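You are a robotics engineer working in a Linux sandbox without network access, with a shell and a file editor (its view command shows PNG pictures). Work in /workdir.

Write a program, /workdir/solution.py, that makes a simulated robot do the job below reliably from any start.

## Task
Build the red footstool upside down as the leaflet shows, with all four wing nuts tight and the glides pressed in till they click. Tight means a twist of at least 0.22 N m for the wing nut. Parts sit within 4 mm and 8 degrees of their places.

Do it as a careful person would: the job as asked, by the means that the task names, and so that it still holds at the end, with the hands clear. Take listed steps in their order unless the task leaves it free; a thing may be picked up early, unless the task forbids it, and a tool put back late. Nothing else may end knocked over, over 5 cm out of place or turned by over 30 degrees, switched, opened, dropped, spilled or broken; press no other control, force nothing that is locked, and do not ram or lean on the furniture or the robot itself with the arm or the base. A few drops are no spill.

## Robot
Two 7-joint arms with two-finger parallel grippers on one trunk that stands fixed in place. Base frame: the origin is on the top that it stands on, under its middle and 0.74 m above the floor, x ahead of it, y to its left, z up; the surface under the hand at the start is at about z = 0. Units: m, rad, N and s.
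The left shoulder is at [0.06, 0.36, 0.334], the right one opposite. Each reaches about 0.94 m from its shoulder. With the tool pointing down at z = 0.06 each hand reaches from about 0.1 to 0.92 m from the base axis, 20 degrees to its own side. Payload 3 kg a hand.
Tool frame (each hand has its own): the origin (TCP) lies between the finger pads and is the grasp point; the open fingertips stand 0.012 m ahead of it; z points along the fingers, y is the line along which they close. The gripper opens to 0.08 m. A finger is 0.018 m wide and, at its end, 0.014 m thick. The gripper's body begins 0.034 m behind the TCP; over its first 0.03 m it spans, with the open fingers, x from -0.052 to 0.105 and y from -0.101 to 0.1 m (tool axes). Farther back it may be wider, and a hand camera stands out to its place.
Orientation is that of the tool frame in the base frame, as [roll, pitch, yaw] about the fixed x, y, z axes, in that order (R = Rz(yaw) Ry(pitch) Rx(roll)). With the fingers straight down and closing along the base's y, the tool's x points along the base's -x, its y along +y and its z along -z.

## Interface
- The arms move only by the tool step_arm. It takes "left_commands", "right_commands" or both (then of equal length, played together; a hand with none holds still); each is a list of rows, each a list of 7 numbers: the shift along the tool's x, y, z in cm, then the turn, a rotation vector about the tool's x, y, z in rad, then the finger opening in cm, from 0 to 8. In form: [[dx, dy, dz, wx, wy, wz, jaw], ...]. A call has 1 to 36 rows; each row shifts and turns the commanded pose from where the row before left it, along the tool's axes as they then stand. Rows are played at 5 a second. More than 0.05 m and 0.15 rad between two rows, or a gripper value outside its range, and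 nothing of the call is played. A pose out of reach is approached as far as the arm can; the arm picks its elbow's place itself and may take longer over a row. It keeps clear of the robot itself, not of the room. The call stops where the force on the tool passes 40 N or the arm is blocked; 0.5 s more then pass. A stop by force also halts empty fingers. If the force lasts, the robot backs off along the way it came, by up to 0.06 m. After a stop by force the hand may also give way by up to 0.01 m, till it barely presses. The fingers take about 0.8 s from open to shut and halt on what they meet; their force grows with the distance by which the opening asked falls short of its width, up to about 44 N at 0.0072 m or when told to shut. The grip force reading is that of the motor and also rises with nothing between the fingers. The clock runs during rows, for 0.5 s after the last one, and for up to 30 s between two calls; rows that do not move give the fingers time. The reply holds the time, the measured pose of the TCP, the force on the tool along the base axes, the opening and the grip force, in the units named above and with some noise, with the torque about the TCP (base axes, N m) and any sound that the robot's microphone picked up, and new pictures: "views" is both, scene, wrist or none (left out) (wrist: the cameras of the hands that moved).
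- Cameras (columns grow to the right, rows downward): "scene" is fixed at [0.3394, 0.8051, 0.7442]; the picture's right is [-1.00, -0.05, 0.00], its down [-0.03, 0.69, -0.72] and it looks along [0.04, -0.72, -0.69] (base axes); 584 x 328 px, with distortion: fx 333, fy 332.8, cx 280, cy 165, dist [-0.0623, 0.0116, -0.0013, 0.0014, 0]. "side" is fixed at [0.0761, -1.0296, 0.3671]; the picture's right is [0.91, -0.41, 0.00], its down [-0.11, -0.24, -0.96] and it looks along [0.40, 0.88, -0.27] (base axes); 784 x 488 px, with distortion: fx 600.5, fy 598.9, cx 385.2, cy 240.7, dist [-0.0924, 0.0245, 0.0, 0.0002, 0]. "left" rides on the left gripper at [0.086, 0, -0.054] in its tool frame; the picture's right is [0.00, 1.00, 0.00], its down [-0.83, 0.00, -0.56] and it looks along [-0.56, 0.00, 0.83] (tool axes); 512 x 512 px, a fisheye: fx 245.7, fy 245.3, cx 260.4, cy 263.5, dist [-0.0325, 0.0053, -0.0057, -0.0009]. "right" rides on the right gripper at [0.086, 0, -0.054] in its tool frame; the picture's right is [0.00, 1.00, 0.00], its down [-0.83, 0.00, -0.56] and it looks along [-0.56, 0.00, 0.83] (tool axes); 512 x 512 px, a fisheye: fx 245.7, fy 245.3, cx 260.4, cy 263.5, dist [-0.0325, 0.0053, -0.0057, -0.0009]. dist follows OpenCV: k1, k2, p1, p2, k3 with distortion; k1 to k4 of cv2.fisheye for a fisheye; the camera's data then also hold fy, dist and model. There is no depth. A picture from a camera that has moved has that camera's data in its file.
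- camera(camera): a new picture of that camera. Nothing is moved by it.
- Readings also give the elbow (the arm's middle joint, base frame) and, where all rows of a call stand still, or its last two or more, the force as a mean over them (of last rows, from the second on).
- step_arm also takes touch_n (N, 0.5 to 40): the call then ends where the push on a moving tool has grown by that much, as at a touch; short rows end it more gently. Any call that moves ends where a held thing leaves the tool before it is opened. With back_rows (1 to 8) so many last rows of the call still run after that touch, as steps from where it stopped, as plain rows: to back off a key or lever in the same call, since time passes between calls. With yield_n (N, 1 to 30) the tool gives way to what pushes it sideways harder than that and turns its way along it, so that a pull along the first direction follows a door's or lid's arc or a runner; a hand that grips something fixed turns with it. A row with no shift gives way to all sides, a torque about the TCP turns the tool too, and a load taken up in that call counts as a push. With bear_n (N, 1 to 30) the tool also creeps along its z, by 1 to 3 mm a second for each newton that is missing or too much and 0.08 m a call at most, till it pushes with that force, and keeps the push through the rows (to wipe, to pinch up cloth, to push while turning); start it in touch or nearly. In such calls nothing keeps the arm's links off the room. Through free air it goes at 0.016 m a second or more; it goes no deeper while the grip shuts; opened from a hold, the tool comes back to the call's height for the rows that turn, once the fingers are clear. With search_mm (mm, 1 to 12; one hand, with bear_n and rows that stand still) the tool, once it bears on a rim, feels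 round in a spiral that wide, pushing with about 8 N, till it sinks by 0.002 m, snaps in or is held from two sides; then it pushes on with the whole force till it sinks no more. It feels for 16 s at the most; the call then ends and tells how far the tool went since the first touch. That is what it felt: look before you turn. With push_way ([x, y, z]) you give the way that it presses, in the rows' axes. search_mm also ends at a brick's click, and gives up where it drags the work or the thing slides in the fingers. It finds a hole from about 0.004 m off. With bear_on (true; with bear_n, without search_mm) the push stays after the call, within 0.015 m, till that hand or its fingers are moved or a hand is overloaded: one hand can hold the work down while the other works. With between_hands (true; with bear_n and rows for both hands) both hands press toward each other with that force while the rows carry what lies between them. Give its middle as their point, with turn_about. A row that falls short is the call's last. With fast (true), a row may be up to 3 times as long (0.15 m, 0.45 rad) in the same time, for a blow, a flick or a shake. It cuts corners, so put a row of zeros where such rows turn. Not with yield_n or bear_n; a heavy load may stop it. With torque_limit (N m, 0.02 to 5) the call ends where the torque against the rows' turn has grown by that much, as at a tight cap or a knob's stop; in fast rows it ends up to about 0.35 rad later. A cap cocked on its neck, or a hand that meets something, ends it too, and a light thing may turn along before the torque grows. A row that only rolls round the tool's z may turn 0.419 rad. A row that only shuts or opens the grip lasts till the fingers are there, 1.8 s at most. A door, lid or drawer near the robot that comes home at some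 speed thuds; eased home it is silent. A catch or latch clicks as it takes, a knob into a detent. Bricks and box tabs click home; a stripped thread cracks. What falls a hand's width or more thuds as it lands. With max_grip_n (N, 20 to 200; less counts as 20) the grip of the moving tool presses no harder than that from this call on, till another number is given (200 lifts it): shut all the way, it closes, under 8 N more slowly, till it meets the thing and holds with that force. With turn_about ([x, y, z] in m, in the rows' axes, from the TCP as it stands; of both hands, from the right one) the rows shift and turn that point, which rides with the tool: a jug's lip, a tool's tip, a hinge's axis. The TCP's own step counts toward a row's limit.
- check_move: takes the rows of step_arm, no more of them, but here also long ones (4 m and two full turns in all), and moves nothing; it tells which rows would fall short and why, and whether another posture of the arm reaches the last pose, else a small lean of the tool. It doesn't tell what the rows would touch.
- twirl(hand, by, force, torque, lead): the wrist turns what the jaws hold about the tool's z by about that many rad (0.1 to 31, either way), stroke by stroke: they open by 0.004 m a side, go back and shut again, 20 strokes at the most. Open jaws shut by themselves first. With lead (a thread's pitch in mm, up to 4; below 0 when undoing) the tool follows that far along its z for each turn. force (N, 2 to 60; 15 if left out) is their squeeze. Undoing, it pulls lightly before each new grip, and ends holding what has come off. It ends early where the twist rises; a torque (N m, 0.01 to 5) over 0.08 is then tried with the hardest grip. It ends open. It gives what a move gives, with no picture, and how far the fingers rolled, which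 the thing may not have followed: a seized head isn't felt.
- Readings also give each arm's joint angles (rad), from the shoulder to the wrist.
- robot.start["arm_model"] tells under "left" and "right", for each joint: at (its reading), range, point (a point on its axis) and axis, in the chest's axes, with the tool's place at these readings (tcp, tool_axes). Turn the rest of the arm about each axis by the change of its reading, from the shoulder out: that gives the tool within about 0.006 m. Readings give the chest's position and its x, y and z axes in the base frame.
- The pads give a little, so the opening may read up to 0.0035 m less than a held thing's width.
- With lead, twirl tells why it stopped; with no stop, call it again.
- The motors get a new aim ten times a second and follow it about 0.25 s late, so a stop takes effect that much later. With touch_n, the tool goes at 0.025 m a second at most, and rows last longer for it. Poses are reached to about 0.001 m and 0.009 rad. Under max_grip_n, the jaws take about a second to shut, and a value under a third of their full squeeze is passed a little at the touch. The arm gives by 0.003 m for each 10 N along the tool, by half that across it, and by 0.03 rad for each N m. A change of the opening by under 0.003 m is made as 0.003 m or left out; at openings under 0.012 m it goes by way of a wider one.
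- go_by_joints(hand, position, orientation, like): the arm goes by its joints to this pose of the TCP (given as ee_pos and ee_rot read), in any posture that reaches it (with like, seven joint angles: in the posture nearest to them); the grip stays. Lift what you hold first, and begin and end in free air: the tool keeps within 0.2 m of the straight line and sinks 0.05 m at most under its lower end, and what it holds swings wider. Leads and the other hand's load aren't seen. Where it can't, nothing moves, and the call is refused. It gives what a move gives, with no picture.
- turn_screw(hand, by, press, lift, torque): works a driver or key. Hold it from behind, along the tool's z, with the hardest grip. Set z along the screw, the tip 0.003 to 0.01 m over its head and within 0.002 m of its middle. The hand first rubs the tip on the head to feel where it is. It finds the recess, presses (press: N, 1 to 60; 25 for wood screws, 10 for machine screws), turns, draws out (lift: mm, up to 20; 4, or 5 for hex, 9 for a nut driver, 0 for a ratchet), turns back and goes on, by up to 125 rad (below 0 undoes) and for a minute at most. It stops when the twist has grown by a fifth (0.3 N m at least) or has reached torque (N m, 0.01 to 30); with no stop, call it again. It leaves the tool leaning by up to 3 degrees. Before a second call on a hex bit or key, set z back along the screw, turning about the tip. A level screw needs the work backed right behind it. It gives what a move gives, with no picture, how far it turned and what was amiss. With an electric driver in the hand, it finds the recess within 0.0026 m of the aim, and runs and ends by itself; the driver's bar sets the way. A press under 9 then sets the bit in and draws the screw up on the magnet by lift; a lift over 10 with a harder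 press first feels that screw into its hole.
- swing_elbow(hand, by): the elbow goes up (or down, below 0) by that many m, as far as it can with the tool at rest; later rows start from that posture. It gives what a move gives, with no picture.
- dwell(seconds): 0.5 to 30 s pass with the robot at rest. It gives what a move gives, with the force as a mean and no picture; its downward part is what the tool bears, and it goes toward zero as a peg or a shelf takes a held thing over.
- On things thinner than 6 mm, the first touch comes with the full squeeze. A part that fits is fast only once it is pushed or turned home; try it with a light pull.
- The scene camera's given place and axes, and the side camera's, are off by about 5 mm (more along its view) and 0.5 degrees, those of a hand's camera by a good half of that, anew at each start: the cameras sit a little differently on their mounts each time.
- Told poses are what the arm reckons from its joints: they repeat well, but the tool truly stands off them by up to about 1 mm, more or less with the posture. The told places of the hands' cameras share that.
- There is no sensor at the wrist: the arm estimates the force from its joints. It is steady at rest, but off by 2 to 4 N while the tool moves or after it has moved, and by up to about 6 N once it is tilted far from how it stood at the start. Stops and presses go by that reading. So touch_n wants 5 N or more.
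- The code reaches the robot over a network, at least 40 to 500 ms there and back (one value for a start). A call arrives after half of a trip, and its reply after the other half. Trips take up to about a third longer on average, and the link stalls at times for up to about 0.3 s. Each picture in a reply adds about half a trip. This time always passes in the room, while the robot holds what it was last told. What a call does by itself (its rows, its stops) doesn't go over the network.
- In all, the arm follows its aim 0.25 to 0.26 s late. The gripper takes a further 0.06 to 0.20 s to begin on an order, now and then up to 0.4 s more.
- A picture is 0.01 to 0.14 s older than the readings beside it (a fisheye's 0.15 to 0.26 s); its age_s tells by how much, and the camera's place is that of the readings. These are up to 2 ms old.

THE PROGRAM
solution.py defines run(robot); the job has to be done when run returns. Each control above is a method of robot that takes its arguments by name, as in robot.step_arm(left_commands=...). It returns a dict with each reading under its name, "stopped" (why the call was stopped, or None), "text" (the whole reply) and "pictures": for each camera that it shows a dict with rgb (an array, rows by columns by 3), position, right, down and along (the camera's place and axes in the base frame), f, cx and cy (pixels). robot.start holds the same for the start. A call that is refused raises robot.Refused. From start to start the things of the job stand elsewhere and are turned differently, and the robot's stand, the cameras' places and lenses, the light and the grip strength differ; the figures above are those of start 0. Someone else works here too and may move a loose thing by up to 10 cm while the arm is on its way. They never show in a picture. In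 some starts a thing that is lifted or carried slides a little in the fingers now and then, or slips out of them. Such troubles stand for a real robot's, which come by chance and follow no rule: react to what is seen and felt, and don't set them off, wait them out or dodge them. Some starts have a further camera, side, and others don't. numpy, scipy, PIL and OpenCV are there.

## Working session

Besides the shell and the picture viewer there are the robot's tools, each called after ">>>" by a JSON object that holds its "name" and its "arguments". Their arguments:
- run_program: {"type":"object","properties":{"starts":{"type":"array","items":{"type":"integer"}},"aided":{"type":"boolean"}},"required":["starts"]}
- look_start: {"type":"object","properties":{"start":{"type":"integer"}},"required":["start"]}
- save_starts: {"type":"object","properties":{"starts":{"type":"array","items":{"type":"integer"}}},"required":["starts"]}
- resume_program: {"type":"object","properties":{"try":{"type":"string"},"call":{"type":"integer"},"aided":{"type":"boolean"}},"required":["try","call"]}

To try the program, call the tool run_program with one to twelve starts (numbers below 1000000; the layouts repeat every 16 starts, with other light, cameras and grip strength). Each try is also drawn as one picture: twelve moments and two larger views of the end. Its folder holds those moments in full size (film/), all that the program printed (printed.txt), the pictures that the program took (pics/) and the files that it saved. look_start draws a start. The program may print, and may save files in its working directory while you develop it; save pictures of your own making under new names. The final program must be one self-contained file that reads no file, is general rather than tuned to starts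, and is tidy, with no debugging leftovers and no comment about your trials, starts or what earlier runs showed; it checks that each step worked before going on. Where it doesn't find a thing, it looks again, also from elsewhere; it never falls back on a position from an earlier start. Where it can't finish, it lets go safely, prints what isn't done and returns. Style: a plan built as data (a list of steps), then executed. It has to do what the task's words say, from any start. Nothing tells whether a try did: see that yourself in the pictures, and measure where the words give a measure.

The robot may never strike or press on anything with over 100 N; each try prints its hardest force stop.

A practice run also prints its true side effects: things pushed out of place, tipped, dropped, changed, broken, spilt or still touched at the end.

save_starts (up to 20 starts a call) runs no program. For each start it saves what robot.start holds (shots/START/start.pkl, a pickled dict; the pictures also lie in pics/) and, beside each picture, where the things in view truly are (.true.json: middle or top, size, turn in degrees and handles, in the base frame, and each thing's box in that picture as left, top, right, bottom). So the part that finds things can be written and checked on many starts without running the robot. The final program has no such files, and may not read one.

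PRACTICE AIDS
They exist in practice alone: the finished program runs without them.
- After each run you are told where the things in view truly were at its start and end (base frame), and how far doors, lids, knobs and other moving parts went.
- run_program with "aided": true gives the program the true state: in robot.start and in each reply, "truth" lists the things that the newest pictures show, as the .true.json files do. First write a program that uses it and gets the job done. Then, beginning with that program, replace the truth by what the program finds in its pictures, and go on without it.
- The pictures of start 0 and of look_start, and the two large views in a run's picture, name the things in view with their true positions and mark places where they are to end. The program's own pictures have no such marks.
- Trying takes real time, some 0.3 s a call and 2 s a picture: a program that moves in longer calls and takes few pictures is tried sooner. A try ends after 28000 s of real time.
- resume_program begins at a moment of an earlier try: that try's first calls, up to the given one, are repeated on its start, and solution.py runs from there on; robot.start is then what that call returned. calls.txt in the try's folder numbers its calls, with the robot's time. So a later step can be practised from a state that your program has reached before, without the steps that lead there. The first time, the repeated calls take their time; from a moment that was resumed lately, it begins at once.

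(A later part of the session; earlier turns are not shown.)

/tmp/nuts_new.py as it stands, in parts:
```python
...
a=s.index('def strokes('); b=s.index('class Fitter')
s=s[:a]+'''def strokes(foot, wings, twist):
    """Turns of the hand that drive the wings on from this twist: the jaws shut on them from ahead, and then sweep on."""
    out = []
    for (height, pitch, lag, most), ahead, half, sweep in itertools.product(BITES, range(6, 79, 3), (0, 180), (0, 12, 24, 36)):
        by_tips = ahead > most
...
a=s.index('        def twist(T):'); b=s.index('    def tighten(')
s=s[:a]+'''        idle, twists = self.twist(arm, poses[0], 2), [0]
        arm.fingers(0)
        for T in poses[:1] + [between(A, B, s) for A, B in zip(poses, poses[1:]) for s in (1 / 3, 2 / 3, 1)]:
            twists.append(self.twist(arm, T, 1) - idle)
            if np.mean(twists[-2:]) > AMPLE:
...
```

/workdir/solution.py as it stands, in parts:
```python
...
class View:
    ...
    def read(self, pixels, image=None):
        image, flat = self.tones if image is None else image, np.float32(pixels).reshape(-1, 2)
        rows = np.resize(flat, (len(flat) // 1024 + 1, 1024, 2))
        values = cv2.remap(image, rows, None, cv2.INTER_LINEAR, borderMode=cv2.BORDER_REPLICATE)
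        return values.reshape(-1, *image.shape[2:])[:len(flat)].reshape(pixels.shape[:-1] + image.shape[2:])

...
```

View /workdir/pics/tmp.png

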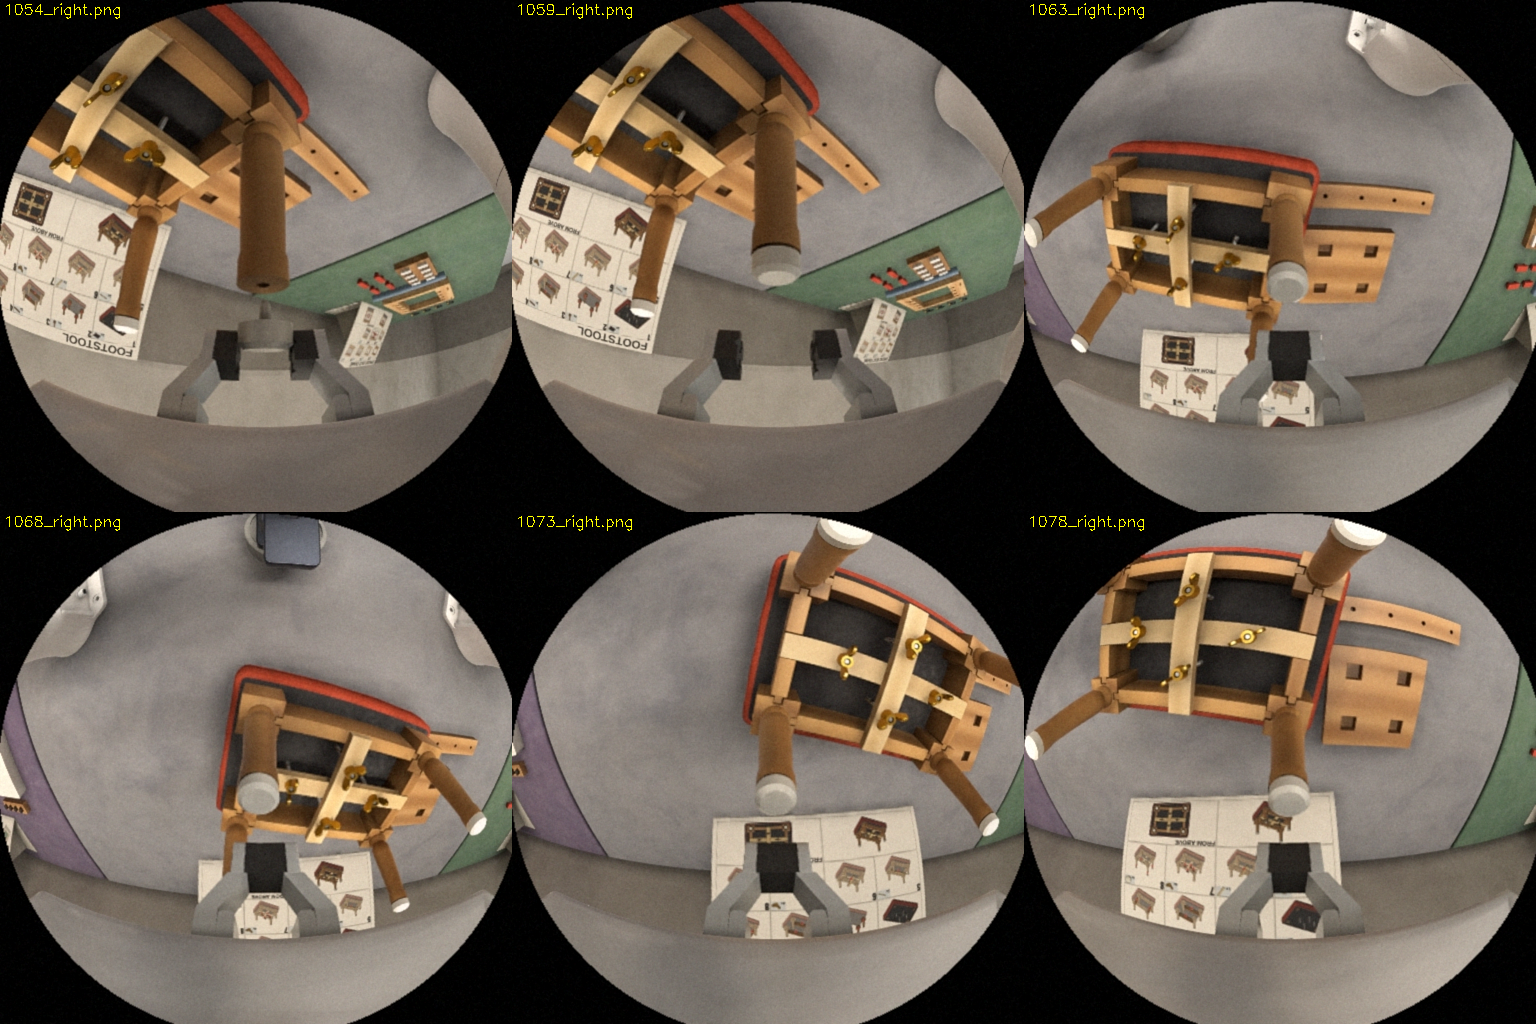

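```bash
cd /workdir; python3 - <<'E'
import ast,re,collections
s=open('solution.py').read(); t=ast.parse(s)
words=collections.Counter(re.findall(r'\w+',s))
names=[n.name for n in ast.walk(t) if isinstance(n,(ast.FunctionDef,ast.ClassDef))]
names+=[x.id for n in t.body if isinstance(n,ast.Assign) for g in n.targets for x in ast.walk(g) if isinstance(x,ast.Name)]
names+=[a.asname or a.name for n in t.body if isinstance(n,(ast.Import,ast.ImportFrom)) for a in n.names]
print('unused:',[n for n in names if words[n]<2 and not n.startswith('__')])
print(len(re.findall(r'print\(',s)),'prints;',re.findall(r'open\(|truth|pickle|start \d+',s))
E
cmp solution.py runs/052_start217/solution.py && echo unchanged
```

```text
unused: ['run']
2 prints; []
unchanged
```

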